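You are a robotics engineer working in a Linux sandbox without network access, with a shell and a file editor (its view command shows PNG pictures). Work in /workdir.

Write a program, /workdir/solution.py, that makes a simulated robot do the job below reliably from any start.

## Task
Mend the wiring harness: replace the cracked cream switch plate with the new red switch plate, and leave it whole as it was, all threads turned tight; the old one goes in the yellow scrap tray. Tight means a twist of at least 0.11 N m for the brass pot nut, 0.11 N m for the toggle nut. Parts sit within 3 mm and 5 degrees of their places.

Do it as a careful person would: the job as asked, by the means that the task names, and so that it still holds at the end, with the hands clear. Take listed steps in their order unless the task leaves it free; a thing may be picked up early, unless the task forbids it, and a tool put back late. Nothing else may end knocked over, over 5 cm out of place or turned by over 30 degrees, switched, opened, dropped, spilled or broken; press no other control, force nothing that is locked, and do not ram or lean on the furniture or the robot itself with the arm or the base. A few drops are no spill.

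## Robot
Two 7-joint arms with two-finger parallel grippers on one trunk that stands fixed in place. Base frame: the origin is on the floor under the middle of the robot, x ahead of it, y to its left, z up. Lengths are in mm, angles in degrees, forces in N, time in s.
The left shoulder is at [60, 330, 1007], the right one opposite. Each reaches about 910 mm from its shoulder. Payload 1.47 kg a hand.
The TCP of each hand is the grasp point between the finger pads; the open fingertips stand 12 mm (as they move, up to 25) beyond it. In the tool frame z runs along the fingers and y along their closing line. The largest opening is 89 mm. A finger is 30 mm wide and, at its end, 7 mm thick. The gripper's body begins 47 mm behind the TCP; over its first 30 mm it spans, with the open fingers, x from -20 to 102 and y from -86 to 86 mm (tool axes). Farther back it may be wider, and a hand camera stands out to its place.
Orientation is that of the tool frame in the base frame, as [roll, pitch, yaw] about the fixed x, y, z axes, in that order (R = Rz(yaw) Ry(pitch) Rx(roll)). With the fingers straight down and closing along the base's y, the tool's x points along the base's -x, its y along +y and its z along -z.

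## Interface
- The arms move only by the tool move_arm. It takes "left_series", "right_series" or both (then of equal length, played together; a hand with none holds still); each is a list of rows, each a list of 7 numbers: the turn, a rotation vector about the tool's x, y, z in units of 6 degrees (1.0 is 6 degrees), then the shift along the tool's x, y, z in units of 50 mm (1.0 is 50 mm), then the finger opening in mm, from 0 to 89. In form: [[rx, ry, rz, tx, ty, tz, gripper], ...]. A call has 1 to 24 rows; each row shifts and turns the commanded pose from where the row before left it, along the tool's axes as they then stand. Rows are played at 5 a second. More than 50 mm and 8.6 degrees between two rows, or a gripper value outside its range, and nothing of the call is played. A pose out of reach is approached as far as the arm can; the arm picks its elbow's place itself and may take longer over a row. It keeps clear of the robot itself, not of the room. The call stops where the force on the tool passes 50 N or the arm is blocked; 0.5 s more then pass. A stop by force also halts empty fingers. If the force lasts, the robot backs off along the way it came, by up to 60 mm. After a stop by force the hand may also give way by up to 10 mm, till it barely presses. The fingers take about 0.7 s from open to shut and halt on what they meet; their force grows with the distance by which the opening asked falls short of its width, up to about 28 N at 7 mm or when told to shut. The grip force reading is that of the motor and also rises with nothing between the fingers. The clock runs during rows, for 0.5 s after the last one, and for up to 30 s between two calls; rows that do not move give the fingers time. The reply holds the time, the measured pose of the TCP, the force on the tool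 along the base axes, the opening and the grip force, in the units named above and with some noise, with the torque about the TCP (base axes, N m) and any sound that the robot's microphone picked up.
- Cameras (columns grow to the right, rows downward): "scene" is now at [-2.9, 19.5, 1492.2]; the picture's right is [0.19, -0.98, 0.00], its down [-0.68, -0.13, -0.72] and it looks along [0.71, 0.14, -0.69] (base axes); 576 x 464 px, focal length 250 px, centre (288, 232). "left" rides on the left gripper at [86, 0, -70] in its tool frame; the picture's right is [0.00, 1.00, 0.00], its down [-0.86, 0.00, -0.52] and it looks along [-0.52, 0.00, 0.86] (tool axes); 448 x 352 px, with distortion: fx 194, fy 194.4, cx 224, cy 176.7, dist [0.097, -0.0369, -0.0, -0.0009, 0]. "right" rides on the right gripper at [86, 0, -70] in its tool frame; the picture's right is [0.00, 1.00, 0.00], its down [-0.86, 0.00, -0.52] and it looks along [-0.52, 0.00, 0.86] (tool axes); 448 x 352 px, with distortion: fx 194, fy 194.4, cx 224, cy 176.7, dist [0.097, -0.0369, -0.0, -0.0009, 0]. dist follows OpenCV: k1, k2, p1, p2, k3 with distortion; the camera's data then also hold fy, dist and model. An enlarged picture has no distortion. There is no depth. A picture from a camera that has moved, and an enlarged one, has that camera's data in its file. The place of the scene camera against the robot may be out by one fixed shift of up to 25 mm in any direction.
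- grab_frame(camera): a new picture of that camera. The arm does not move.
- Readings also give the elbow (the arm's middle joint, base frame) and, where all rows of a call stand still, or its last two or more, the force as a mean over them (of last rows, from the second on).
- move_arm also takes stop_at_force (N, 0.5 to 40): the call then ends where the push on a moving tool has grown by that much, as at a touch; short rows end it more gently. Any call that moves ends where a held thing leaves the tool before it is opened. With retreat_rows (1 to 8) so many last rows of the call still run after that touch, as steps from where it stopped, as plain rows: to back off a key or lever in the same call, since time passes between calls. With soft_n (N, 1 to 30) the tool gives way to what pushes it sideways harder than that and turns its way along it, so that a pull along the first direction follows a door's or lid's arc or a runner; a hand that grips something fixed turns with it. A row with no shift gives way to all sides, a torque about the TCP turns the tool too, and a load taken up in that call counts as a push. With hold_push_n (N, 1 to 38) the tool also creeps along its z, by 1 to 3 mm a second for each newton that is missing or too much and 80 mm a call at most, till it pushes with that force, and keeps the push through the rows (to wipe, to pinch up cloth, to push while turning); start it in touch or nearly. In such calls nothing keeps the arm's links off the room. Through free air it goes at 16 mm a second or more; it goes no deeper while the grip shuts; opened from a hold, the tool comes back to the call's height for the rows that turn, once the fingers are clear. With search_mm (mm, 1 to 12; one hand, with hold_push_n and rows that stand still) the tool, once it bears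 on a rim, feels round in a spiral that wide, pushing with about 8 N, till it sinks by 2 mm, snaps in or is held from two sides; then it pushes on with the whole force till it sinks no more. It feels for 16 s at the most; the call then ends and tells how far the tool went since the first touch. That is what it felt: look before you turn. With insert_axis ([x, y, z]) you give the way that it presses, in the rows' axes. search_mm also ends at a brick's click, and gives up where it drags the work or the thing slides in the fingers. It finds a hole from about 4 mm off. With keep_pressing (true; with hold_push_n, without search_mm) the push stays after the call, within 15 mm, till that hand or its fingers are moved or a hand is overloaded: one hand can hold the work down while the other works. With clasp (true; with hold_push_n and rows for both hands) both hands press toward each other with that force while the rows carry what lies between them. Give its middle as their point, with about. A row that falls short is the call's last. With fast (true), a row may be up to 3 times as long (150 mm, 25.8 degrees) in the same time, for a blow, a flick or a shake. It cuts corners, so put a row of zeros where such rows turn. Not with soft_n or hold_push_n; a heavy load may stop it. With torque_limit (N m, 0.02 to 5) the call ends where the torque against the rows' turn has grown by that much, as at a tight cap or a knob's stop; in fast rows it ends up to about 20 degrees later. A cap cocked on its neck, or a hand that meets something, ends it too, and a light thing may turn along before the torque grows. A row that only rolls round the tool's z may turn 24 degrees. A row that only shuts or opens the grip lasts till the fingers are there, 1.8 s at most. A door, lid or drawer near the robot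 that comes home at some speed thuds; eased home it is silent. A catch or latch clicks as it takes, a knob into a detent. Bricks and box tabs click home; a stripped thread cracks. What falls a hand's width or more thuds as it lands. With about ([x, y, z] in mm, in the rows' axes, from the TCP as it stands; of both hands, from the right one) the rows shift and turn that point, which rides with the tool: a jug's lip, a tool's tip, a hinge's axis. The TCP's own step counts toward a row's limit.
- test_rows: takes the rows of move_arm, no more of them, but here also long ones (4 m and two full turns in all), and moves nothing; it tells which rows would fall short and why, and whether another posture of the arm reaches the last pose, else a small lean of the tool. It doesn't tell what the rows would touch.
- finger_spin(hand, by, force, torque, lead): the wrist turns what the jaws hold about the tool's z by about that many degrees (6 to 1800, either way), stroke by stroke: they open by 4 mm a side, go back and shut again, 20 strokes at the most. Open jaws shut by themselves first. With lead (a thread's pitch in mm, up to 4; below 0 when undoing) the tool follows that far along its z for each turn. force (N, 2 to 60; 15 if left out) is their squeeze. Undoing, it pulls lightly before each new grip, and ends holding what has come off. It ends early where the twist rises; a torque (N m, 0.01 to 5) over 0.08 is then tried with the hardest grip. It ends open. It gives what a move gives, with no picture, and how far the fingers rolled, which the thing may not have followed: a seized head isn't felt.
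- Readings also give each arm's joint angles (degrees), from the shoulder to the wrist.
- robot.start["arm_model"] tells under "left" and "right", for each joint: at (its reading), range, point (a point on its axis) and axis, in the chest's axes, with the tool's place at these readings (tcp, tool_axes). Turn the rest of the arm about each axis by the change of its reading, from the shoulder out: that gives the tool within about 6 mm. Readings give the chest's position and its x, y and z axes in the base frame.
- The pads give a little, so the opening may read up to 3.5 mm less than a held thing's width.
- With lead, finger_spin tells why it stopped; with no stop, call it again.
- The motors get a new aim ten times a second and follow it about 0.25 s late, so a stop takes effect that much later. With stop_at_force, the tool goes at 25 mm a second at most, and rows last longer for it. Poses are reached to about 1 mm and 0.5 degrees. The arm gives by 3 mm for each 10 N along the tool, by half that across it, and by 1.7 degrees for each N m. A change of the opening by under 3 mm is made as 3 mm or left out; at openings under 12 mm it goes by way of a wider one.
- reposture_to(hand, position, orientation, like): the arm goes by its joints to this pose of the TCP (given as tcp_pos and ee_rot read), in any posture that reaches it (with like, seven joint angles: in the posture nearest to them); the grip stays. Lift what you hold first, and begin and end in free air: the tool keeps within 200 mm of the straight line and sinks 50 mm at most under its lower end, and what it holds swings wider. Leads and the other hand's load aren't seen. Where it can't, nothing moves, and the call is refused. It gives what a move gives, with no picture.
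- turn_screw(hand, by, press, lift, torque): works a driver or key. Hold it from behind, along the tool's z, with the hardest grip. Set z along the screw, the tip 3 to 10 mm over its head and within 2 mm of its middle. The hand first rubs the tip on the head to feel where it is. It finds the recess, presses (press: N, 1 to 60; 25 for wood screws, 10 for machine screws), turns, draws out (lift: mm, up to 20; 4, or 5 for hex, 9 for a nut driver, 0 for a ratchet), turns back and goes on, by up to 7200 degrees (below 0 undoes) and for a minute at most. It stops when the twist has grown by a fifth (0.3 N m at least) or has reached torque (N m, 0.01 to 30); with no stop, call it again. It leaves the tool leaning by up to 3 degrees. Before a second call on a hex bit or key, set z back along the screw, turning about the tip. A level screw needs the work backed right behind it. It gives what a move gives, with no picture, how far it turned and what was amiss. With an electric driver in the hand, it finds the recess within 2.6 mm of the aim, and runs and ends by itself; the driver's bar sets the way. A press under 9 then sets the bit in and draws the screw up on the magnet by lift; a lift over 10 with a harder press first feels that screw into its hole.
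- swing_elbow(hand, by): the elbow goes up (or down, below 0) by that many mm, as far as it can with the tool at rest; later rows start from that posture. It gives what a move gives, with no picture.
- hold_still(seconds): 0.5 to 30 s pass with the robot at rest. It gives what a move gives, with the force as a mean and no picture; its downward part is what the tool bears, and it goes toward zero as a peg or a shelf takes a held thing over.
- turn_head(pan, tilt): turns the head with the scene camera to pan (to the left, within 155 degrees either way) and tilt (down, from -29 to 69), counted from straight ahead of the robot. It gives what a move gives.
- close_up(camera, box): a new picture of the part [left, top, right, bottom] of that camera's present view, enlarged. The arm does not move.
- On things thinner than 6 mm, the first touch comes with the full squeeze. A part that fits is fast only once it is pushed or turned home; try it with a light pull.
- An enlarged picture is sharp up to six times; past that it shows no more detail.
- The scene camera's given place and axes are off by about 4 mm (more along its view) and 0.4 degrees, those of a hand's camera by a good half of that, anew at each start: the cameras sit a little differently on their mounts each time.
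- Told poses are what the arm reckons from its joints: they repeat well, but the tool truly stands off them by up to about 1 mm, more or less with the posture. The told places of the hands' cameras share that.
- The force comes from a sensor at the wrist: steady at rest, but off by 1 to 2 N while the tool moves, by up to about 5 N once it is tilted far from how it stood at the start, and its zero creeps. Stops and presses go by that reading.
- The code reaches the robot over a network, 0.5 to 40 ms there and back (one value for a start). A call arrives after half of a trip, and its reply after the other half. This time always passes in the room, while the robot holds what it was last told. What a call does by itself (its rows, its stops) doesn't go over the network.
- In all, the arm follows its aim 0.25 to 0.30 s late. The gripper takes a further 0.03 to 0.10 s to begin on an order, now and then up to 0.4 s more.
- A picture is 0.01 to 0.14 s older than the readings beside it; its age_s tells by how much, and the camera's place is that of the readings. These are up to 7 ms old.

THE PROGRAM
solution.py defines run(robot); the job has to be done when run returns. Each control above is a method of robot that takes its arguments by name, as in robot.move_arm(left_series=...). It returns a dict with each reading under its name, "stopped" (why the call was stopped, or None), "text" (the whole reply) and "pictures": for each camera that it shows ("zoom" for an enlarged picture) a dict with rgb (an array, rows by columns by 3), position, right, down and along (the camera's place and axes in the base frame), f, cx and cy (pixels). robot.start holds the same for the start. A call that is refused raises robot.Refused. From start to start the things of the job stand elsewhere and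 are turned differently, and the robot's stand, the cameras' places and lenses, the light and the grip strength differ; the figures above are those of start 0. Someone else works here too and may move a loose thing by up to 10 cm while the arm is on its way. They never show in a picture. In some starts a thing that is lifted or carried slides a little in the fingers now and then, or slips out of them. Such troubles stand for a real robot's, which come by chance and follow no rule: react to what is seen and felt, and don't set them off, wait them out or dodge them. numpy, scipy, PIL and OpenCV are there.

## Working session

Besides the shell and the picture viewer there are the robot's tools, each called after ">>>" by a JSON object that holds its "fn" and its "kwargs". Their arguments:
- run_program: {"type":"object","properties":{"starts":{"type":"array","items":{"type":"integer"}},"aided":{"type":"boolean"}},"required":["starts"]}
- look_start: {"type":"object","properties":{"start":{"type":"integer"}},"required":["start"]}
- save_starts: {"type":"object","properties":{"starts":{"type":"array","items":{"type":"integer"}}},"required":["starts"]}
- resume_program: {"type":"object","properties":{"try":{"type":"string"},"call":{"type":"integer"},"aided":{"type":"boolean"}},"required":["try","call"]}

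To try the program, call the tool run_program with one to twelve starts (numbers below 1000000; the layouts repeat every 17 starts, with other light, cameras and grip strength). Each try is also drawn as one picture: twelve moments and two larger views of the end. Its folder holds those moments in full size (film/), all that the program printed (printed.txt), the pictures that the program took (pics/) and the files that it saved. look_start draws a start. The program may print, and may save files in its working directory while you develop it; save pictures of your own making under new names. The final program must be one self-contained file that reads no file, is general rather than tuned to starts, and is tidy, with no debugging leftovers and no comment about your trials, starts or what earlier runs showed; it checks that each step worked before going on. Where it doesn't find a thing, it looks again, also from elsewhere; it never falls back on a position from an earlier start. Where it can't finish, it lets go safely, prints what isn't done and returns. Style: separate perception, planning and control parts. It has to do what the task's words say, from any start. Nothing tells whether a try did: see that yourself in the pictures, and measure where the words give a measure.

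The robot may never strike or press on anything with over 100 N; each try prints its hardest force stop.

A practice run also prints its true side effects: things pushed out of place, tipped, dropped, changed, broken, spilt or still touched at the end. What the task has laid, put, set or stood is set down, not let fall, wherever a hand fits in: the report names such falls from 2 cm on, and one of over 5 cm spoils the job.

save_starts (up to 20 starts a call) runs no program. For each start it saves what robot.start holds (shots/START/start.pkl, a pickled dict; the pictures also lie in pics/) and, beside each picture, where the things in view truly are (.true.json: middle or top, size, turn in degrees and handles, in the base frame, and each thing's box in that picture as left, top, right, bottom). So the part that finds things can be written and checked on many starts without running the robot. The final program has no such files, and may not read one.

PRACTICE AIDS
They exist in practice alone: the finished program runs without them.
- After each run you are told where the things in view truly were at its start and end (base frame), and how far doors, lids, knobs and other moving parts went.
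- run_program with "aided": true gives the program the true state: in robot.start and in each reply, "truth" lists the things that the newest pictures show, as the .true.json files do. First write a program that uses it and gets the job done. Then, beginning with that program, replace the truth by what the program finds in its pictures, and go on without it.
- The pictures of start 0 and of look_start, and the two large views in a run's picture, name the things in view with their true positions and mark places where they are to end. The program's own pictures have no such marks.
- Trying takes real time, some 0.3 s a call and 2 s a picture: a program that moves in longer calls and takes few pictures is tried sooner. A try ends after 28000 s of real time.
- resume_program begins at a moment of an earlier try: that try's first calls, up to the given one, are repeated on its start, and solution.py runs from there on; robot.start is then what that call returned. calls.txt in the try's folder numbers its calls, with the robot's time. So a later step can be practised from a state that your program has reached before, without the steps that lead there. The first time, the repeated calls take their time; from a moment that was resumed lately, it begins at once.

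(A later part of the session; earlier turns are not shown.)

View /workdir/pics/all.png

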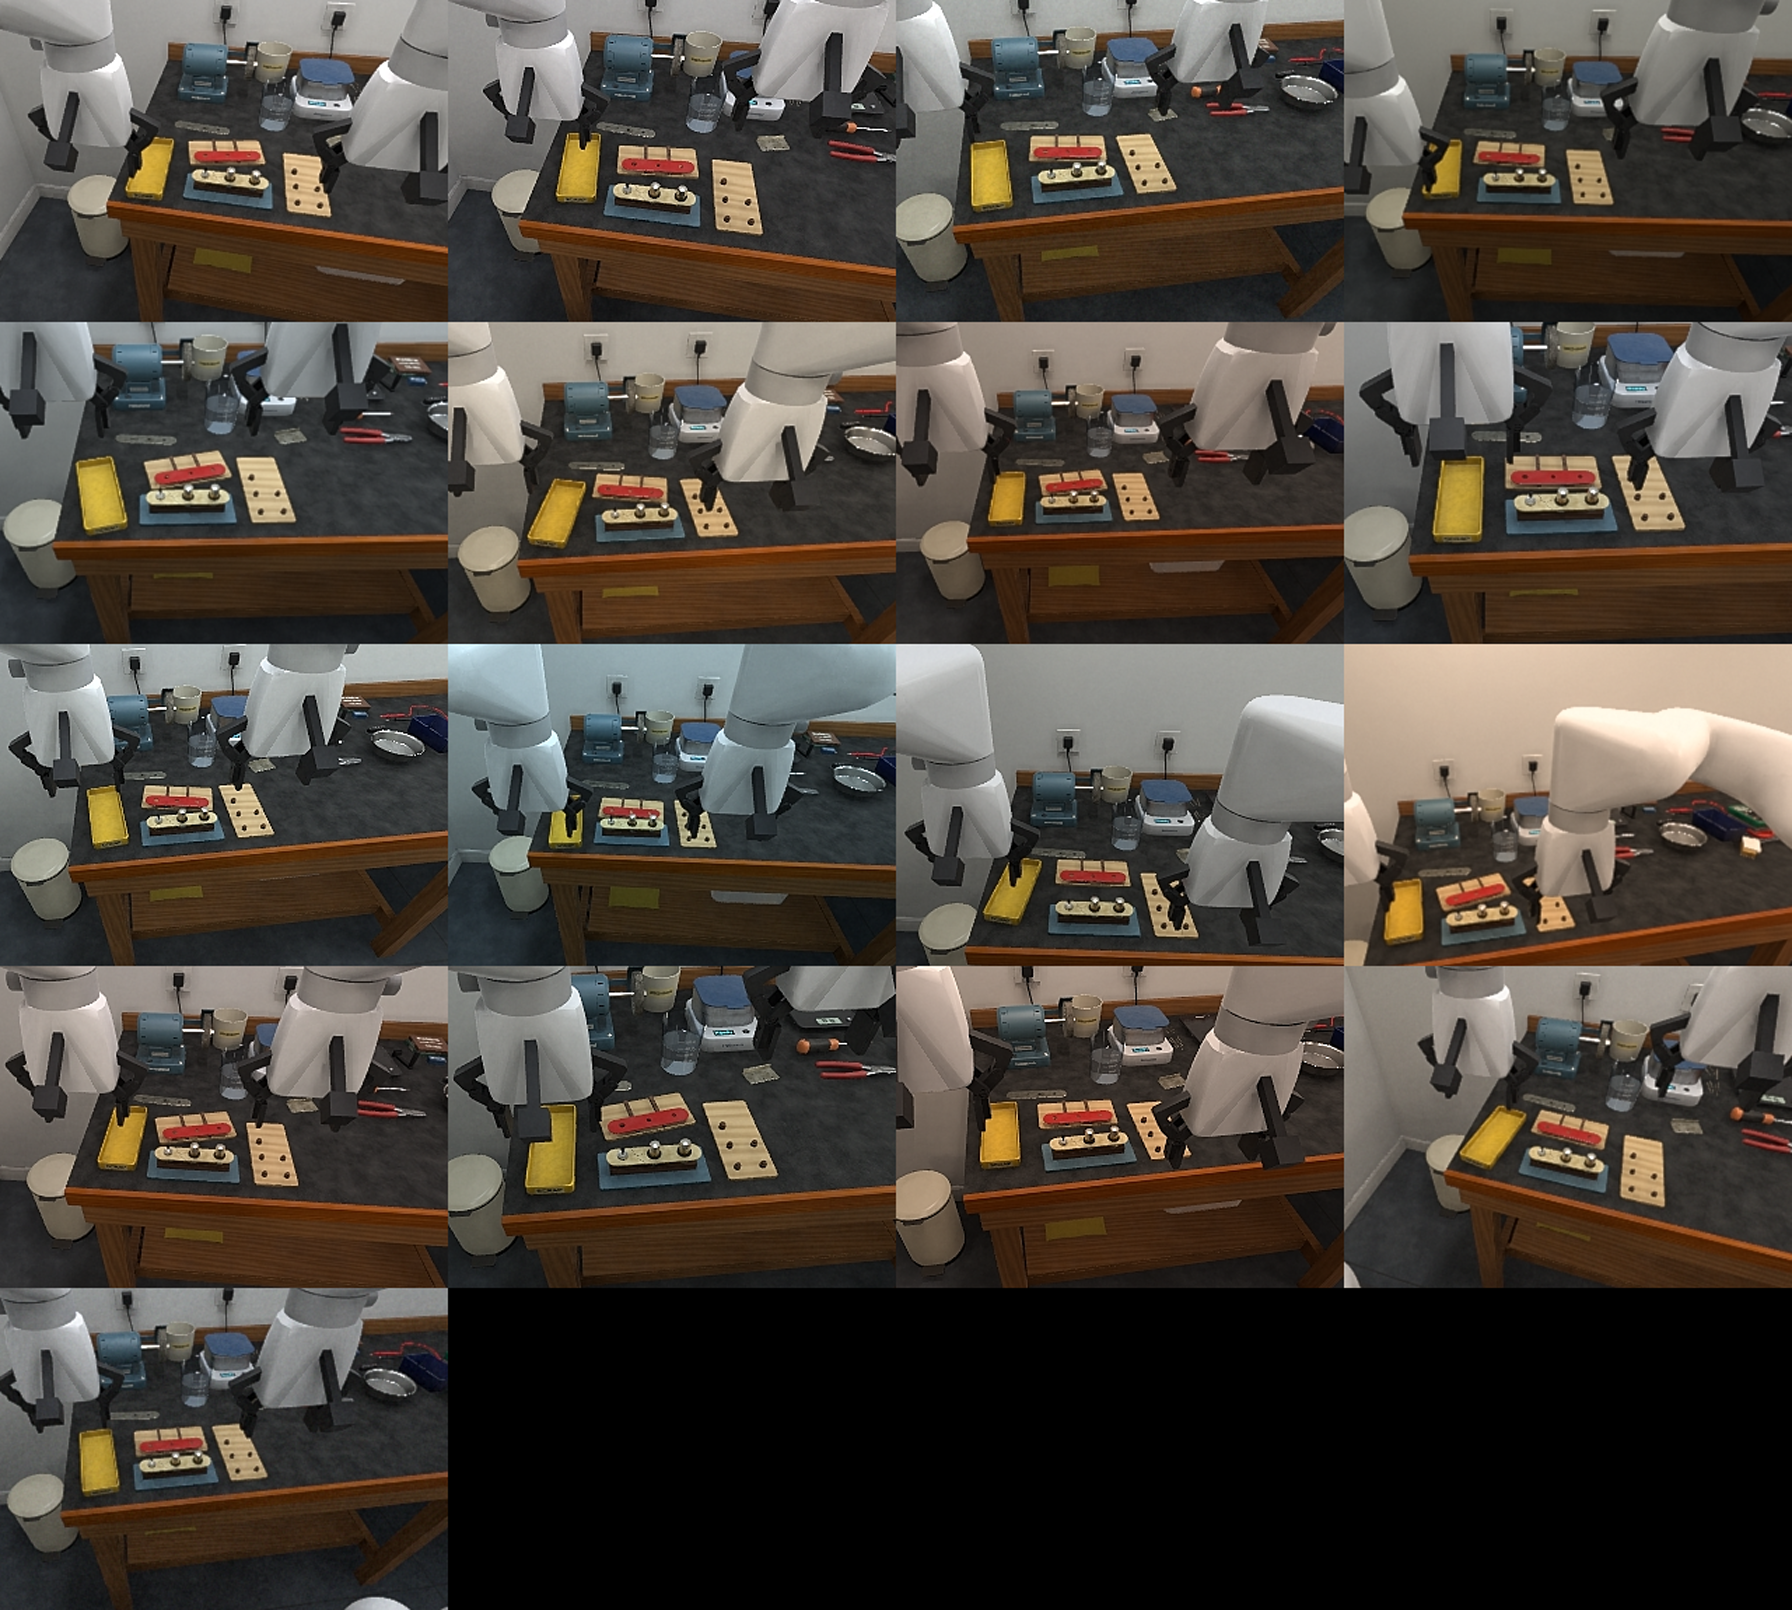

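```bash
mkdir -p /workdir/dev && cd /workdir && cat > dev/base.py <<'E'
import numpy as np, cv2, math, pickle, json
from scipy.spatial.transform import Rotation as Rot
def rpy(a): return Rot.from_euler('xyz',a,degrees=True).as_matrix()
def down(yaw=0.0,tilt=0.0):
    return Rot.from_euler('z',yaw,degrees=True).as_matrix()@Rot.from_euler('y',tilt,degrees=True).as_matrix()@np.diag([-1.,1,-1])
class Arm:
    def __init__(s,robot,side):
        s.r=robot;s.side=side;s.take(robot.start);s.g=s.last[side+'_opening'];s.sync()
    def take(s,r):
        s.last=r;s.p=np.array(r[s.side+'_tcp_pos'],float);s.R=rpy(r[s.side+'_ee_rot']);return r
    def sync(s): s.cp=s.p.copy();s.cR=s.R.copy()
    def rows(s,p,R,g,step=45,n=None,rs=8):
        p0,R0=s.p,s.R
        rv=Rot.from_matrix(R0.T@R).as_rotvec()
        n=n or max(1,math.ceil(np.linalg.norm(p-p0)/step),math.ceil(np.degrees(np.linalg.norm(rv))/rs))
        out=[];Rk=R0
        for k in range(n):
            out.append(list(np.degrees(rv)/n/6)+list(Rk.T@(p-p0)/n/50)+[g])
            Rk=Rk@Rot.from_rotvec(rv/n).as_matrix()
        return [[float(v) for v in r] for r in out]
    def go(s,p=None,R=None,g=None,step=45,n=None,still=0,**kw):
        p=s.p if p is None else np.array(p,float);R=s.R if R is None else R
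        if g is not None:s.g=g
        rows=s.rows(p,R,min(89,s.g),step,n)+[[0]*6+[min(89,s.g)]]*still
        while rows:
            r=s.take(s.r.move_arm(**{s.side+'_series':rows[:24]},**kw));rows=rows[24:]
            if r['stopped']:break
        s.show('go %s'%np.round(p,1));return r
    def show(s,t=''):
        r=s.last;h=s.side
        print(t,'| t',r['clock'],r[h+'_tcp_pos'],r[h+'_ee_rot'],'F',r[h+'_force'],'T',r[h+'_wrist_torque'],'op',r[h+'_opening'],r[h+'_finger_force'],'stop',r['stopped'],list(r['pictures']))
def thing(r,name):
    return [t for t in r['truth'] if t['name']==name]
E
cat > dev/e1.py <<'E'
def run(robot):
    print(robot.start.keys()); print(robot.start['truth'])
    H=np.array(thing(robot.start,'cracked cream switch plate')[0]['centre'])
    a=Arm(robot,'right'); l=Arm(robot,'left')
    r=l.go([300,330,1200]); print(r['text'])
    r=a.go(H+[-40,0,130],down()); print(r['text'])
    r=robot.grab_frame(camera='right');print(r['text'])
    r=robot.close_up(camera='right',box=[112,88,336,264]);print(r['text']); print({k:v for k,v in r['pictures']['zoom'].items() if k!='rgb'})
    r=a.go(H+[-30,0,70],down())
    r=robot.close_up(camera='right',box=[74,80,374,316])
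    r=robot.close_up(camera='right',box=[184,150,264,230])
    r=a.go(H+[-30,0,130],down())
    r=a.go(H+[20,-178,100],down())
    r=robot.close_up(camera='right',box=[74,50,374,286])
    r=a.go(H+[90,0,100],down())
    r=robot.close_up(camera='right',box=[74,50,374,286])
    r=a.go(H+[-50,0,90],down(0,-30))
    r=robot.close_up(camera='right',box=[74,50,374,286])
    r=robot.close_up(camera='scene',box=[250,180,410,280])
    print(r['truth'])
E
cat dev/base.py dev/e1.py > solution.py
```

```text
(no output)
```

>>> {"fn": "run_program", "kwargs": {"starts": [0], "aided": true}}

```text
start 0: the program ran to its end; ended at 11 s after 15 calls; force stops 0; side effects: none; picture: runs/003_start0/film.png
truly, at the start (base frame, mm): new red switch plate middle [706.0, 0.0, 916.0], turned -79.0 degrees; black dress washer middle [590.0, -10.0, 946.0], turned -90.0 degrees; black dress washer middle [590.0, -64.0, 946.0], turned -90.0 degrees; dome knob middle [590.0, -10.0, 964.0], turned -90.0 degrees; dome knob middle [590.0, -64.0, 964.0], turned -90.0 degrees; toggle nut middle [590.0, 46.0, 947.0], turned -90.0 degrees; cracked cream switch plate middle [590.0, -10.0, 943.0], turned -90.0 degrees; scrap top [636.0, 183.0, 904.0], turned -88.0 degrees; yellow scrap tray middle [636.0, 183.0, 912.0], turned -88.0 degrees; harness holder middle [590.0, -10.0, 935.0], turned -90.0 degrees; peg board middle [652.0, -188.0, 910.0], turned -90.0 degrees
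truly, at the end (base frame, mm): new red switch plate middle [706.0, 0.0, 916.0], turned -79.0 degrees; black dress washer middle [590.0, -10.0, 946.0], turned -90.0 degrees; black dress washer middle [590.0, -64.0, 946.0], turned -90.0 degrees; brass pot nut middle [590.0, -10.0, 951.0], turned -90.0 degrees; dome knob middle [590.0, -10.0, 964.0], turned -90.0 degrees; brass pot nut middle [590.0, -64.0, 951.0], turned -90.0 degrees; dome knob middle [590.0, -64.0, 964.0], turned -90.0 degrees; toggle nut middle [590.0, 46.0, 947.0], turned -90.0 degrees; cracked cream switch plate middle [590.0, -10.0, 943.0], turned -90.0 degrees; scrap top [636.0, 183.0, 904.0], turned -88.0 degrees; harness holder middle [590.0, -10.0, 935.0], turned -90.0 degrees; plate rest middle [732.0, 5.0, 907.0], turned -79.0 degrees; peg board middle [652.0, -188.0, 910.0], turned -90.0 degrees; yellow scrap tray middle [636.0, 183.0, 912.0], turned -88.0 degrees; dull control plate middle [840.0, 80.0, 901.0], turned -95.0 degrees; water beaker middle [900.0, -120.0, 960.0], turned -90.0 degrees
9, -54.9, 1043.1] [179.8, 0.4, 179.8] F [-0.3, -0.1, 0.2] T [0.03, -0.05, 0.0] op 88.9 0.1 stop None []
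go [ 540.  -10. 1033.] | t 10.8 [540.1, -11.4, 1032.2] [-179.8, 30.2, -179.8] F [-0.5, -0.1, -1.1] T [0.01, -0.12, 0.01] op 88.9 0.0 stop None []
[{'name': 'new red switch plate', 'centre': [706.0, 0.0, 916.0], 'size': [170.0, 38.0, 2.0], 'yaw': -79.0, 'tilt': 0, 'foot_top_z': [915.0, 917.0]}, {'name': 'black dress washer', 'centre': [590.0, -10.0, 946.0], 'size': [26.0, 26.0, 4.0], 'yaw': -90.0, 'tilt': 0, 'foot_top_z': [944.0, 948.0]}, {'name': 'black dress washer', 'centre': [590.0, -64.0, 946.0], 'size': [26.0, 26.0, 4.0], 'yaw': -90.0, 'tilt': 0, 'foot_top_z': [944.0, 948.0]}, {'name': 'brass pot nut', 'centre': [590.0, -10.0, 951.0], 'size': [17.0, 17.0, 5.0], 'yaw': -90.0, 'tilt': 0, 'foot_top_z': [948.0, 953.0]}, {'name': 'dome knob', 'centre': [590.0, -10.0, 964.0], 'size': [19.0, 19.0, 18.0], 'yaw': -90.0, 'tilt': 0, 'foot_top_z': [955.0, 973.0]}, {'name': 'brass pot nut', 'centre': [590.0, -64.0, 951.0], 'size': [17.0, 17.0, 5.0], 'yaw': -90.0, 'tilt': 0, 'foot_top_z': [948.0, 953.0]}, {'name': 'dome knob', 'centre': [590.0, -64.0, 964.0], 'size': [19.0, 19.0, 18.0], 'yaw': -90.0, 'tilt': 0, 'foot_top_z': [955.0, 973.0]}, {'name': 'toggle nut', 'centre': [590.0, 46.0, 947.0], 'size': [20.0, 20.0, 6.0], 'yaw': -90.0, 'tilt': 0, 'foot_top_z': [944.0, 950.0]}, {'name': 'cracked cream switch plate', 'centre': [590.0, -10.0, 943.0], 'size': [170.0, 38.0, 2.0], 'yaw': -90.0, 'tilt': 0, 'foot_top_z': [942.0, 944.0]}, {'name': 'scrap', 'top': [636.0, 183.0, 904.0], 'size': [78.0, 202.0], 'yaw': -88.0}, {'name': 'harness holder', 'centre': [590.0, -10.0, 935.0], 'size': [200.0, 84.0, 70.0], 'yaw': -90.0, 'tilt': 0, 'foot_top_z': [900.0, 970.0]}, {'name': 'plate rest', 'centre': [732.0, 5.0, 907.0], 'size': [190.0, 96.0, 15.0], 'yaw': -79.0, 'tilt': 0, 'foot_top_z': [900.0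, 915.0]}, {'name': 'peg board', 'centre': [652.0, -188.0, 910.0], 'size': [92.0, 204.0, 20.0], 'yaw': -90.0, 'tilt': 0, 'foot_top_z': [900.0, 920.0]}, {'name': 'yellow scrap tray', 'centre': [636.0, 183.0, 912.0], 'size': [84.0, 208.0, 24.0], 'yaw': -88.0, 'tilt': 0, 'foot_top_z': [900.0, 924.0]}, {'name': 'dull control plate', 'centre': [840.0, 80.0, 901.0], 'size': [160.0, 32.0, 2.0], 'yaw': -95.0, 'tilt': 0, 'foot_top_z': [900.0, 902.0]}, {'name': 'water beaker', 'centre': [900.0, -120.0, 960.0], 'size': [96.0, 94.0, 120.0], 'yaw': -90.0, 'tilt': 0, 'foot_top_z': [900.0, 1020.0]}]
```

```bash
cd /workdir/runs/003_start0; ls . pics film; cat calls.txt; cut -c1-400 printed.txt | head -120
```

```text
.:
calls.txt
film
film.png
pics
printed.txt
solution.py

film:
00_0s.png
01_0s.png
02_6s.png
03_6s.png
04_6s.png
05_6s.png
06_11s.png
07_11s.png
08_11s.png
09_11s.png
10_11s.png
11_11s.png

pics:
000_left.json
000_left.png
000_right.json
000_right.png
000_scene.json
000_scene.png
003_right.json
003_right.png
004_zoom.json
004_zoom.png
006_zoom.json
006_zoom.png
007_zoom.json
007_zoom.png
011_zoom.json
011_zoom.png
013_zoom.json
013_zoom.png
016_zoom.json
016_zoom.png
017_zoom.json
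017_zoom.png
1 1.4 s move_arm
2 3.4 s move_arm
3 3.4 s grab_frame
4 3.4 s close_up
5 4.4 s move_arm
6 4.4 s close_up
7 4.4 s close_up
8 5.6 s move_arm
9 7.1 s move_arm
10 7.2 s close_up
11 9.1 s move_arm
12 9.1 s close_up
13 10.8 s move_arm
14 10.8 s close_up
15 10.8 s close_up
dict_keys(['stopped', 'text', 'clock', 'left_tcp_pos', 'left_ee_rot', 'left_force', 'left_wrist_torque', 'left_opening', 'left_finger_force', 'left_joint angles', 'left_elbow', 'right_tcp_pos', 'right_ee_rot', 'right_force', 'right_wrist_torque', 'right_opening', 'right_finger_force', 'right_joint angles', 'right_elbow', 'chest position', 'chest axes', 'head pan, tilt', 'truth', 'pictures', 'arm_m
[{'name': 'new red switch plate', 'centre': [706.0, 0.0, 916.0], 'size': [170.0, 38.0, 2.0], 'yaw': -79.0, 'tilt': 0, 'foot_top_z': [915.0, 917.0]}, {'name': 'black dress washer', 'centre': [590.0, -10.0, 946.0], 'size': [26.0, 26.0, 4.0], 'yaw': -90.0, 'tilt': 0, 'foot_top_z': [944.0, 948.0]}, {'name': 'black dress washer', 'centre': [590.0, -64.0, 946.0], 'size': [26.0, 26.0, 4.0], 'yaw': -90.0,
go [ 300.  330. 1200.] | t 1.4 [300.0, 330.5, 1199.4] [-179.8, 0.0, 179.9] F [-0.1, 0.1, -0.2] T [-0.01, -0.01, 0.0] op 88.9 0.0 stop None []
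clock: 1.4
left_tcp_pos: [300.0, 330.5, 1199.4]
left_ee_rot: [-179.8, 0.0, 179.9]
left_force: [-0.1, 0.1, -0.2]
left_wrist_torque: [-0.01, -0.01, 0.0]
left_opening: 88.9
left_finger_force: 0.0
left_joint angles: [46.1, -44.1, -21.4, 109.9, -15.6, 111.3, -155.4]
left_elbow: [-43.1, 464.8, 1251.0]
right_tcp_pos: [353.4, -169.0, 1179.3]
right_ee_rot: [-180.0, 0.0, 180.0]
right_force: [0.3, 0.1, 0.2]
right_wrist_torque: [-0.01, 0.06, 0.0]
right_opening: 88.9
right_finger_force: 0.1
right_joint angles: [65.8, -26.8, -24.9, 104.1, -11.2, 100.3, -138.7]
right_elbow: [43.0, -420.9, 1290.0]
left joints allow a turn about the tool's z of: [90.0, -360.0]
chest position: [0.1, 0.0, 1007.3]
chest axes: [[1.0, 0.0, 0.0], [0.0, 1.0, 0.0], [0.0, 0.0, 1.0]]
head pan, tilt: [11.1, 44.0]
go [ 550.  -10. 1073.] | t 3.4 [550.6, -10.1, 1073.2] [-179.9, -0.1, 180.0] F [0.1, -0.1, 0.2] T [0.0, 0.02, 0.0] op 88.9 0.0 stop None []
clock: 3.4
left_tcp_pos: [300.1, 329.9, 1199.5]
left_ee_rot: [-180.0, 0.0, 179.9]
left_force: [-0.1, 0.0, -0.1]
left_wrist_torque: [0.02, 0.0, 0.0]
left_opening: 88.9
left_finger_force: 0.1
left_joint angles: [46.2, -43.9, -21.3, 109.8, -15.6, 111.4, -155.4]
left_elbow: [-43.2, 464.1, 1251.9]
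right_tcp_pos: [550.6, -10.1, 1073.2]
right_ee_rot: [-179.9, -0.1, 180.0]
right_force: [0.1, -0.1, 0.2]
right_wrist_torque: [0.0, 0.02, 0.0]
right_opening: 88.9
right_finger_force: 0.0
right_joint angles: [55.4, 26.4, -32.6, 68.2, 13.8, 89.3, -154.6]
right_elbow: [180.0, -205.9, 1250.1]
right joints allow a turn about the tool's z of: [350.0, -20.0]
chest position: [0.1, 0.0, 1007.3]
chest axes: [[1.0, 0.0, 0.0], [0.0, 1.0, 0.0], [0.0, 0.0, 1.0]]
head pan, tilt: [11.1, 44.0]
taken
2.04 times; it has an f, cx and cy of its own
{'position': array([ 464.5,   -9.7, 1142.8]), 'right': array([ 9.0e-04,  1.0e+00, -1.9e-03]), 'down': array([8.577e-01, 2.000e-04, 5.142e-01]), 'along': array([ 0.5142, -0.0021, -0.8577]), 'f': 395.7, 'cx': 223.6, 'cy': 177.3, 'age_s': 0.044}
go [ 560.  -10. 1013.] | t 4.4 [559.9, -9.7, 1013.1] [-180.0, 0.0, 180.0] F [-0.2, 0.0, 0.2] T [0.0, -0.02, 0.01] op 88.9 0.1 stop None []
go [ 560.  -10. 1073.] | t 5.6 [559.5, -10.2, 1072.2] [-180.0, 0.0, 180.0] F [-0.3, 0.0, 0.3] T [-0.01, -0.04, 0.0] op 88.9 0.1 stop None []
go [ 610. -188. 1043.] | t 7.1 [610.3, -187.9, 1042.9] [179.9, -0.1, -179.9] F [-0.1, -0.4, -0.2] T [0.06, -0.02, -0.01] op 88.9 0.1 stop None []
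go [ 680.  -10. 1043.] | t 9.1 [661.9, -54.9, 1043.1] [179.8, 0.4, 179.8] F [-0.3, -0.1, 0.2] T [0.03, -0.05, 0.0] op 88.9 0.1 stop None []
go [ 540.  -10. 1033.] | t 10.8 [540.1, -11.4, 1032.2] [-179.8, 30.2, -179.8] F [-0.5, -0.1, -1.1] T [0.01, -0.12, 0.01] op 88.9 0.0 stop None []
[{'name': 'new red switch plate', 'centre': [706.0, 0.0, 916.0], 'size': [170.0, 38.0, 2.0], 'yaw': -79.0, 'tilt': 0, 'foot_top_z': [915.0, 917.0]}, {'name': 'black dress washer', 'centre': [590.0, -10.0, 946.0], 'size': [26.0, 26.0, 4.0], 'yaw': -90.0, 'tilt': 0, 'foot_top_z': [944.0, 948.0]}, {'name': 'black dress washer', 'centre': [590.0, -64.0, 946.0], 'size': [26.0, 26.0, 4.0], 'yaw': -90.0,
```

```bash
cd /workdir; cat > dev/mont.py <<'E'
import sys,cv2,numpy as np
out=sys.argv[1];cols=int(sys.argv[2]);sc=float(sys.argv[3]);fs=sys.argv[4:]
ims=[]
for f in fs:
    im=cv2.imread(f); im=cv2.resize(im,None,fx=sc,fy=sc,interpolation=cv2.INTER_CUBIC if sc>1 else cv2.INTER_AREA)
    cv2.putText(im,'/'.join(f.split('/')[-3::2]),(3,14),0,0.45,(0,255,0),1);ims.append(im)
h=max(i.shape[0] for i in ims);w=max(i.shape[1] for i in ims)
rows=(len(ims)+cols-1)//cols
M=np.zeros((rows*h,cols*w,3),np.uint8)
for k,i in enumerate(ims): M[k//cols*h:k//cols*h+i.shape[0],k%cols*w:k%cols*w+i.shape[1]]=i
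cv2.imwrite(out,M)
E
P=runs/003_start0/pics; python3 dev/mont.py pics/m.png 2 1.8 $P/003_right.png $P/004_zoom.png $P/006_zoom.png $P/007_zoom.png;python3 dev/mont.py pics/m2.png 2 1.8 $P/011_zoom.png $P/013_zoom.png $P/016_zoom.png $P/017_zoom.png
```

```text
(no output)
```

View /workdir/pics/m.png

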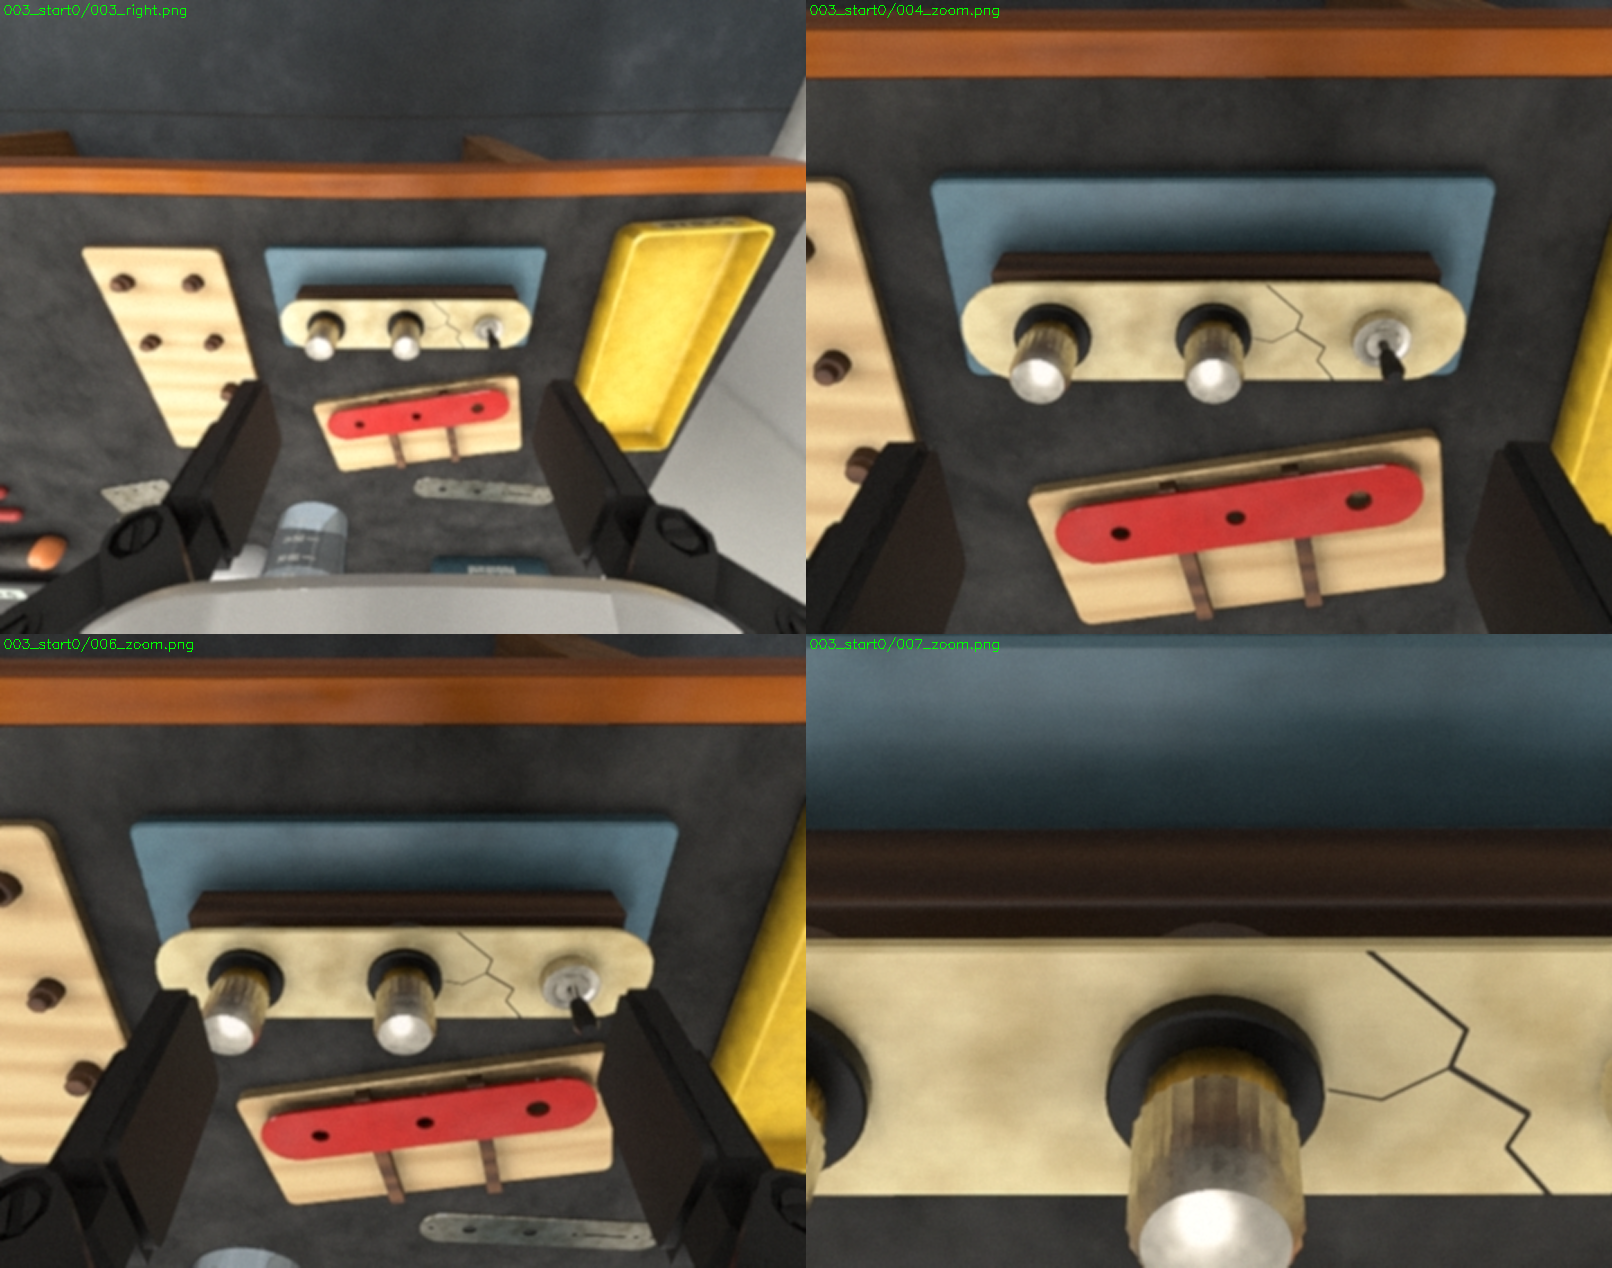

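View /workdir/pics/m2.png

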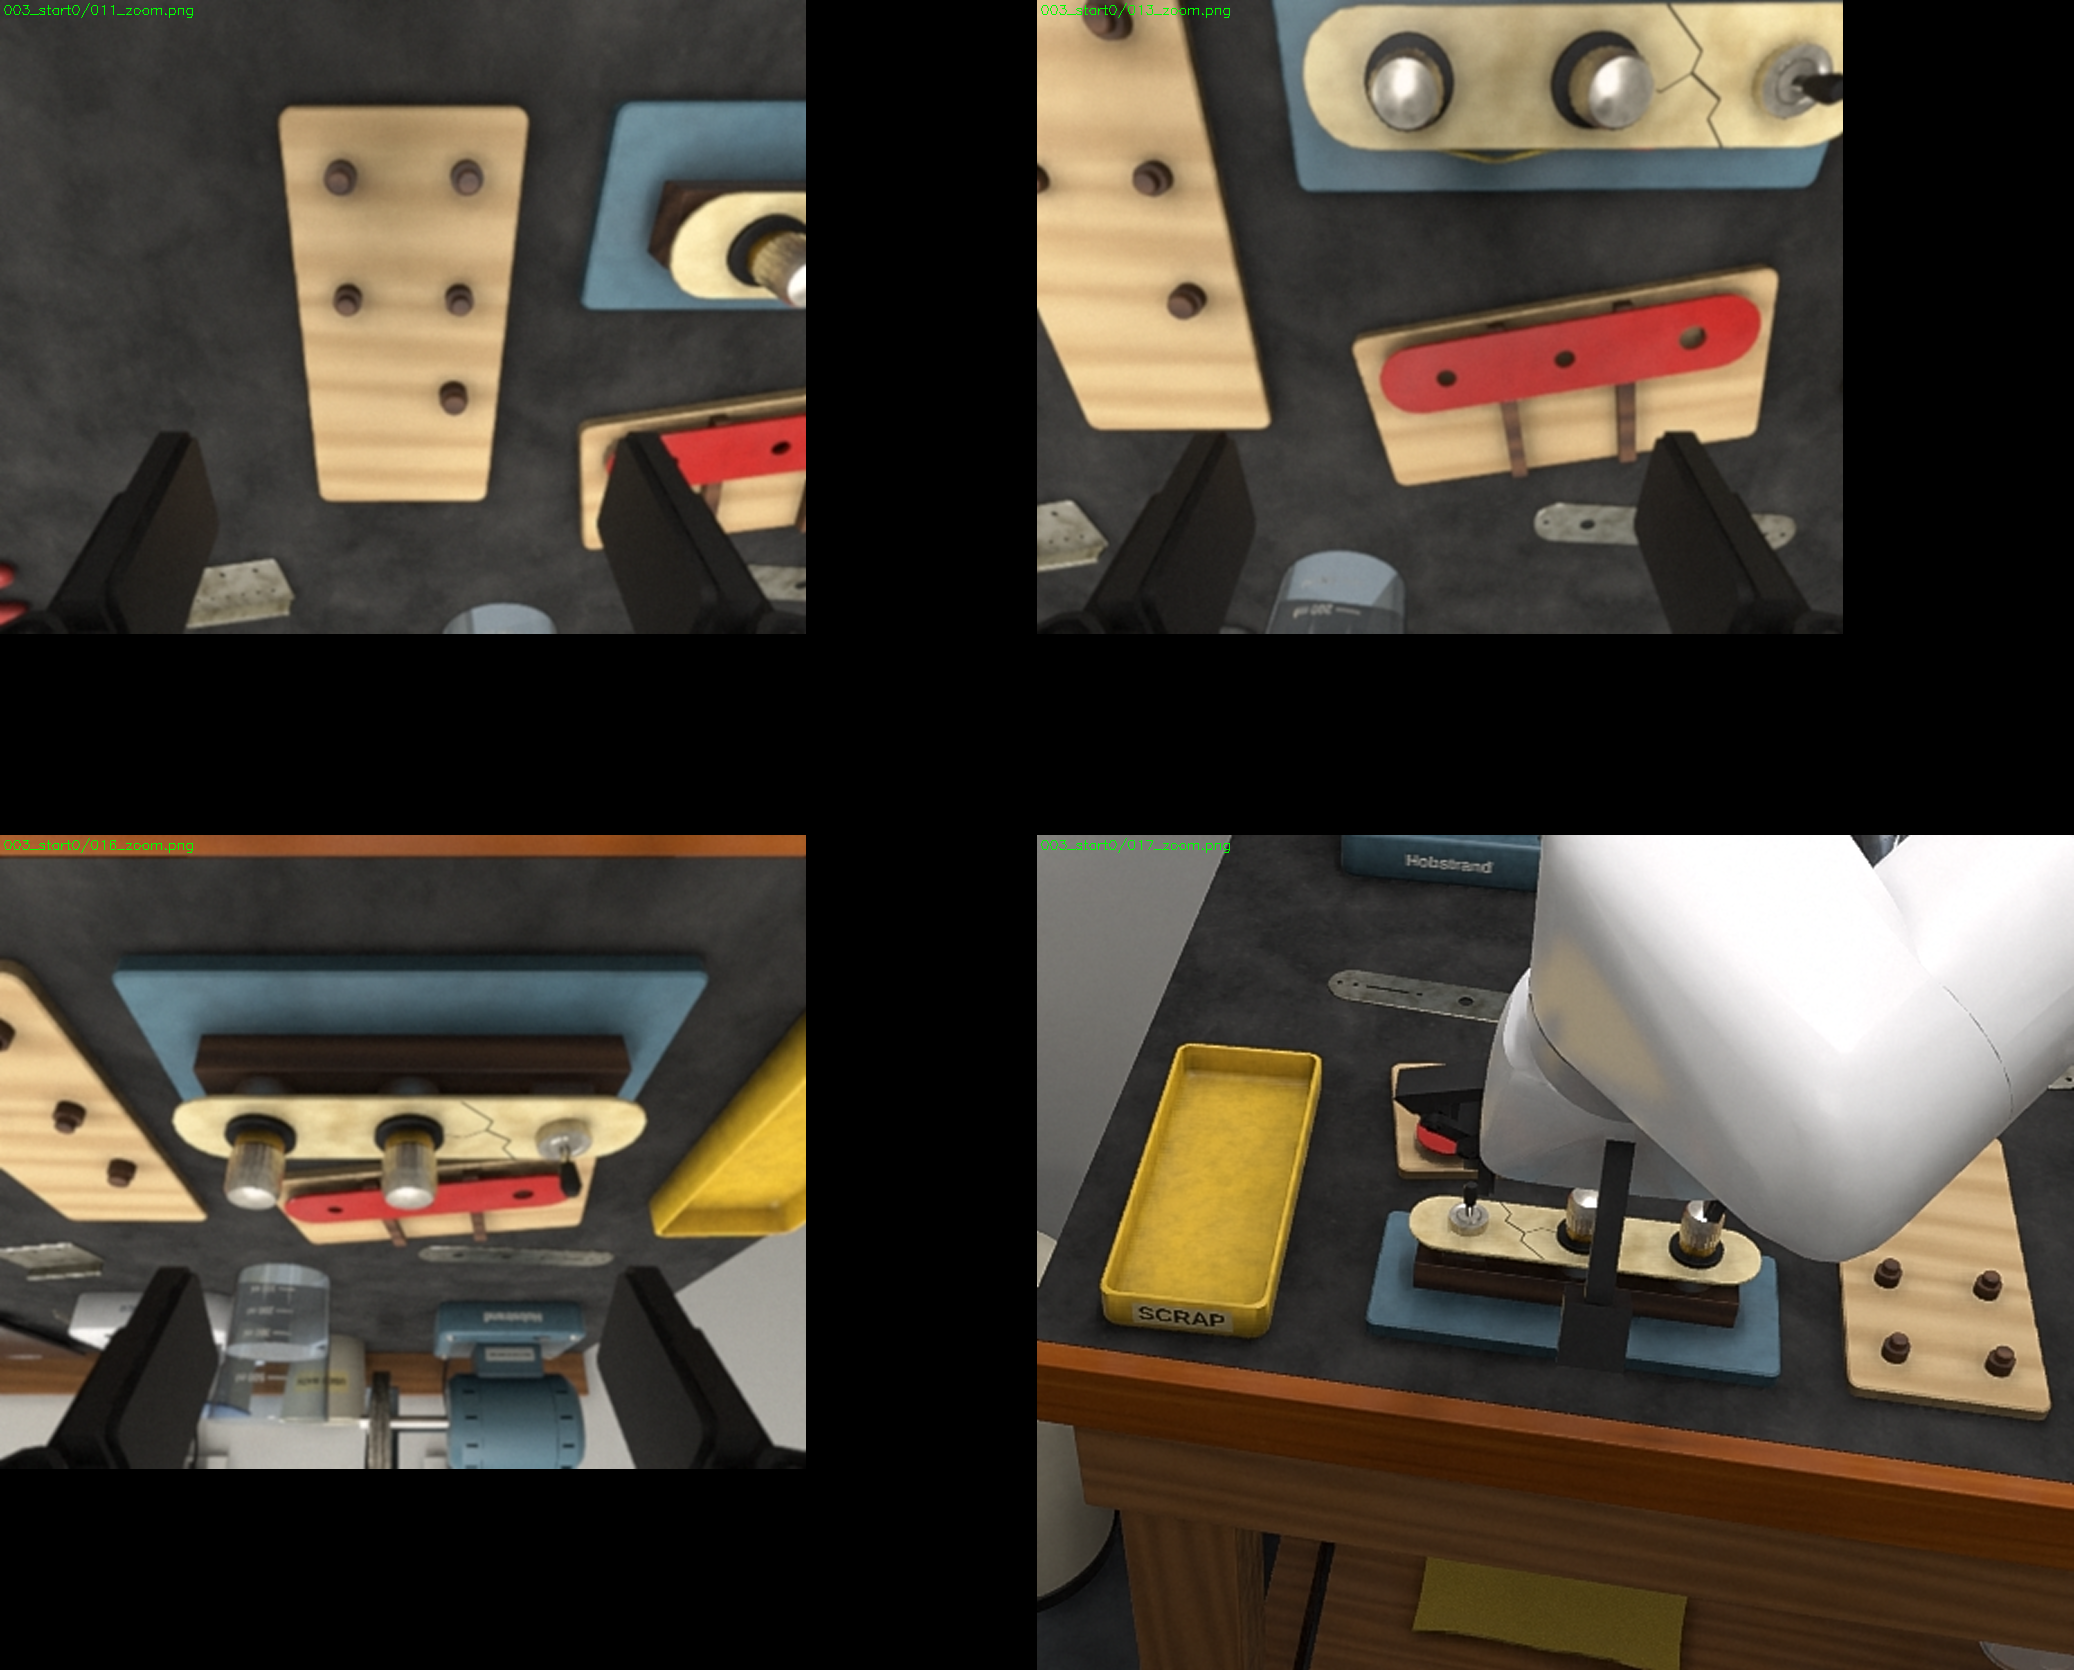

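```bash
cd /workdir; cat > dev/e2.py <<'E'
def tip(w):
    s=35.465-(88.9-w)/2
    return 12+math.sqrt(55**2-s*s)-42.04
def zoom(robot,cam,box=(164,160,284,254)): return robot.close_up(camera=cam,box=list(box))
def tr(r,names=('knob','nut','washer','switch plate')):
    for t in r.get('truth',[]):
        if any(n in t['name'] for n in names): print('    ',t['name'],t['centre'],t['yaw'],t['tilt'])
def run(robot):
    H=np.array(thing(robot.start,'cracked cream switch plate')[0]['centre'])
    a=Arm(robot,'right'); l=Arm(robot,'left')
    r=l.go([300,330,1200])
    K=np.array([H[0],H[1]-54,0])
    a.go(K+[0,0,1040],down(-90),g=40)
    print(a.last['text'])
    zoom(robot,'right')
    a.go(K+[0,0,957+25],down(-90),g=34,step=15)
    zoom(robot,'right')
    a.go(g=0,still=3)
    zoom(robot,'right')
    p=a.p.copy()
    for k in range(10):
        a.go(p+[0,0,2*(k+1)],down(-90),still=2)
    r=zoom(robot,'right');tr(r)
    a.go(p+[0,0,45],down(-90))
    r=zoom(robot,'right',(124,110,324,267));tr(r)
    r=robot.close_up(camera='scene',box=[300,195,380,255])
    a.go(p+[0,0,45],down(-90))
    P=H+[62+75,-178-22,0];P[2]=0
    a.go(P+[0,0,p[2]+45],down(-90))
    a.go(P+[0,0,950],down(-90))
    a.go(P+[0,0,925],down(-90),stop_at_force=3)
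    r=zoom(robot,'right');tr(r)
    a.go(g=34,still=2)
    a.go(a.p+[0,0,30]);r=zoom(robot,'right');tr(r)
    a.go(P+[0,0,1030]);
    a.go(K+[0,30,1010],down(-90),g=89);r=zoom(robot,'right',(184,150,264,213));tr(r)
    a.go(K+[-30,0,1010],down(0),g=89);r=zoom(robot,'right',(184,150,264,213));tr(r)
    a.go(K+[-60,0,1000],down(0,-40),g=89);r=zoom(robot,'right',(184,130,264,193));tr(r)
E
cat dev/base.py dev/e2.py > solution.py
```

```text
(no output)
```

>>> {"fn": "run_program", "kwargs": {"starts": [0], "aided": true}}

```text
start 0: the program ran to its end; ended at 37 s after 36 calls; force stops 0; side effects: none; picture: runs/004_start0/film.png
truly, at the start (base frame, mm): new red switch plate middle [706.0, 0.0, 916.0], turned -79.0 degrees; black dress washer middle [590.0, -10.0, 946.0], turned -90.0 degrees; black dress washer middle [590.0, -64.0, 946.0], turned -90.0 degrees; dome knob middle [590.0, -10.0, 964.0], turned -90.0 degrees; dome knob middle [590.0, -64.0, 964.0], turned -90.0 degrees; toggle nut middle [590.0, 46.0, 947.0], turned -90.0 degrees; cracked cream switch plate middle [590.0, -10.0, 943.0], turned -90.0 degrees; scrap top [636.0, 183.0, 904.0], turned -88.0 degrees; yellow scrap tray middle [636.0, 183.0, 912.0], turned -88.0 degrees; harness holder middle [590.0, -10.0, 935.0], turned -90.0 degrees; peg board middle [652.0, -188.0, 910.0], turned -90.0 degrees
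truly, at the end (base frame, mm): new red switch plate middle [706.0, 0.0, 916.0], turned -79.0 degrees; black dress washer middle [590.0, -10.0, 946.0], turned -90.0 degrees; black dress washer middle [589.0, -64.0, 946.0], turned -90.0 degrees; brass pot nut middle [590.0, -10.0, 951.0], turned -90.0 degrees; dome knob middle [590.0, -10.0, 964.0], turned -90.0 degrees; brass pot nut middle [589.0, -64.0, 951.0], turned -90.0 degrees; dome knob middle [727.0, -212.0, 917.0], turned -90.0 degrees; toggle nut middle [590.0, 46.0, 947.0], turned -90.0 degrees; cracked cream switch plate middle [590.0, -10.0, 943.0], turned -90.0 degrees; scrap top [636.0, 183.0, 904.0], turned -88.0 degrees; harness holder middle [590.0, -10.0, 935.0], turned -90.0 degrees; peg board middle [652.0, -188.0, 910.0], turned -90.0 degrees; plate rest middle [732.0, 5.0, 907.0], turned -79.0 degrees; yellow scrap tray middle [636.0, 183.0, 912.0], turned -88.0 degrees; dull control plate middle [840.0, 80.0, 901.0], turned -95.0 degrees; water beaker middle [900.0, -120.0, 960.0], turned -90.0 degrees
truly, parts that move: buffing wheel turns from 0 (shut) to 360 (open) degrees: 0 at the start, 0 to 0 on the way, 0 at the end
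0.0 0
go [ 726.6 -211.1  934.8] | t 26.8 [726.7, -211.2, 934.9] [179.9, 0.1, 89.9] F [0.1, -0.1, 0.2] T [0.01, 0.02, 0.01] op 33.8 0.0 stop None []
go [ 726.7 -211.2  964.9] | t 28.4 [727.1, -210.3, 964.3] [179.9, 0.1, 89.9] F [-0.3, 0.1, 0.1] T [-0.01, -0.05, 0.0] op 33.8 0.1 stop None []
     new red switch plate [706.0, 0.0, 916.0] -79.0 0
     black dress washer [590.0, -10.0, 946.0] -90.0 0
     black dress washer [589.0, -64.0, 946.0] -90.0 0
     dome knob [590.0, -10.0, 964.0] -90.0 0
     dome knob [727.0, -212.0, 917.0] -90.0 0
     toggle nut [590.0, 46.0, 947.0] -90.0 0
     cracked cream switch plate [590.0, -10.0, 943.0] -90.0 0
go [ 727. -210. 1030.] | t 29.7 [726.0, -210.5, 1008.2] [179.7, 0.2, 90.2] F [-0.1, 0.3, 0.1] T [-0.04, -0.02, 0.01] op 33.8 0.0 stop None []
go [ 590.  -34. 1010.] | t 32.5 [590.5, -34.1, 1011.2] [179.9, -0.3, 89.7] F [-0.1, 0.3, -0.3] T [-0.05, -0.03, 0.01] op 88.9 0.2 stop None []
     new red switch plate [706.0, 0.0, 916.0] -79.0 0
     black dress washer [590.0, -10.0, 946.0] -90.0 0
     black dress washer [589.0, -64.0, 946.0] -90.0 0
     brass pot nut [590.0, -10.0, 951.0] -90.0 0
     dome knob [590.0, -10.0, 964.0] -90.0 0
     brass pot nut [589.0, -64.0, 951.0] -90.0 0
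     dome knob [727.0, -212.0, 917.0] -90.0 0
     toggle nut [590.0, 46.0, 947.0] -90.0 0
     cracked cream switch plate [590.0, -10.0, 943.0] -90.0 0
go [ 560.  -64. 1010.] | t 35.5 [560.2, -64.2, 1009.5] [179.9, -0.1, -179.7] F [-0.2, 0.0, 0.0] T [0.0, -0.02, 0.01] op 88.9 0.0 stop None []
     new red switch plate [706.0, 0.0, 916.0] -79.0 0
     black dress washer [590.0, -10.0, 946.0] -90.0 0
     black dress washer [589.0, -64.0, 946.0] -90.0 0
     dome knob [590.0, -10.0, 964.0] -90.0 0
     brass pot nut [589.0, -64.0, 951.0] -90.0 0
     dome knob [727.0, -212.0, 917.0] -90.0 0
     toggle nut [590.0, 46.0, 947.0] -90.0 0
     cracked cream switch plate [590.0, -10.0, 943.0] -90.0 0
go [ 530.  -64. 1000.] | t 37.3 [529.8, -63.9, 1000.5] [-179.9, 39.9, 180.0] F [-0.5, 0.4, -1.2] T [-0.04, -0.17, -0.02] op 88.9 0.1 stop None []
     new red switch plate [706.0, 0.0, 916.0] -79.0 0
     black dress washer [590.0, -10.0, 946.0] -90.0 0
     black dress washer [589.0, -64.0, 946.0] -90.0 0
     dome knob [590.0, -10.0, 964.0] -90.0 0
     brass pot nut [589.0, -64.0, 951.0] -90.0 0
     dome knob [727.0, -212.0, 917.0] -90.0 0
     toggle nut [590.0, 46.0, 947.0] -90.0 0
     cracked cream switch plate [590.0, -10.0, 943.0] -90.0 0
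```

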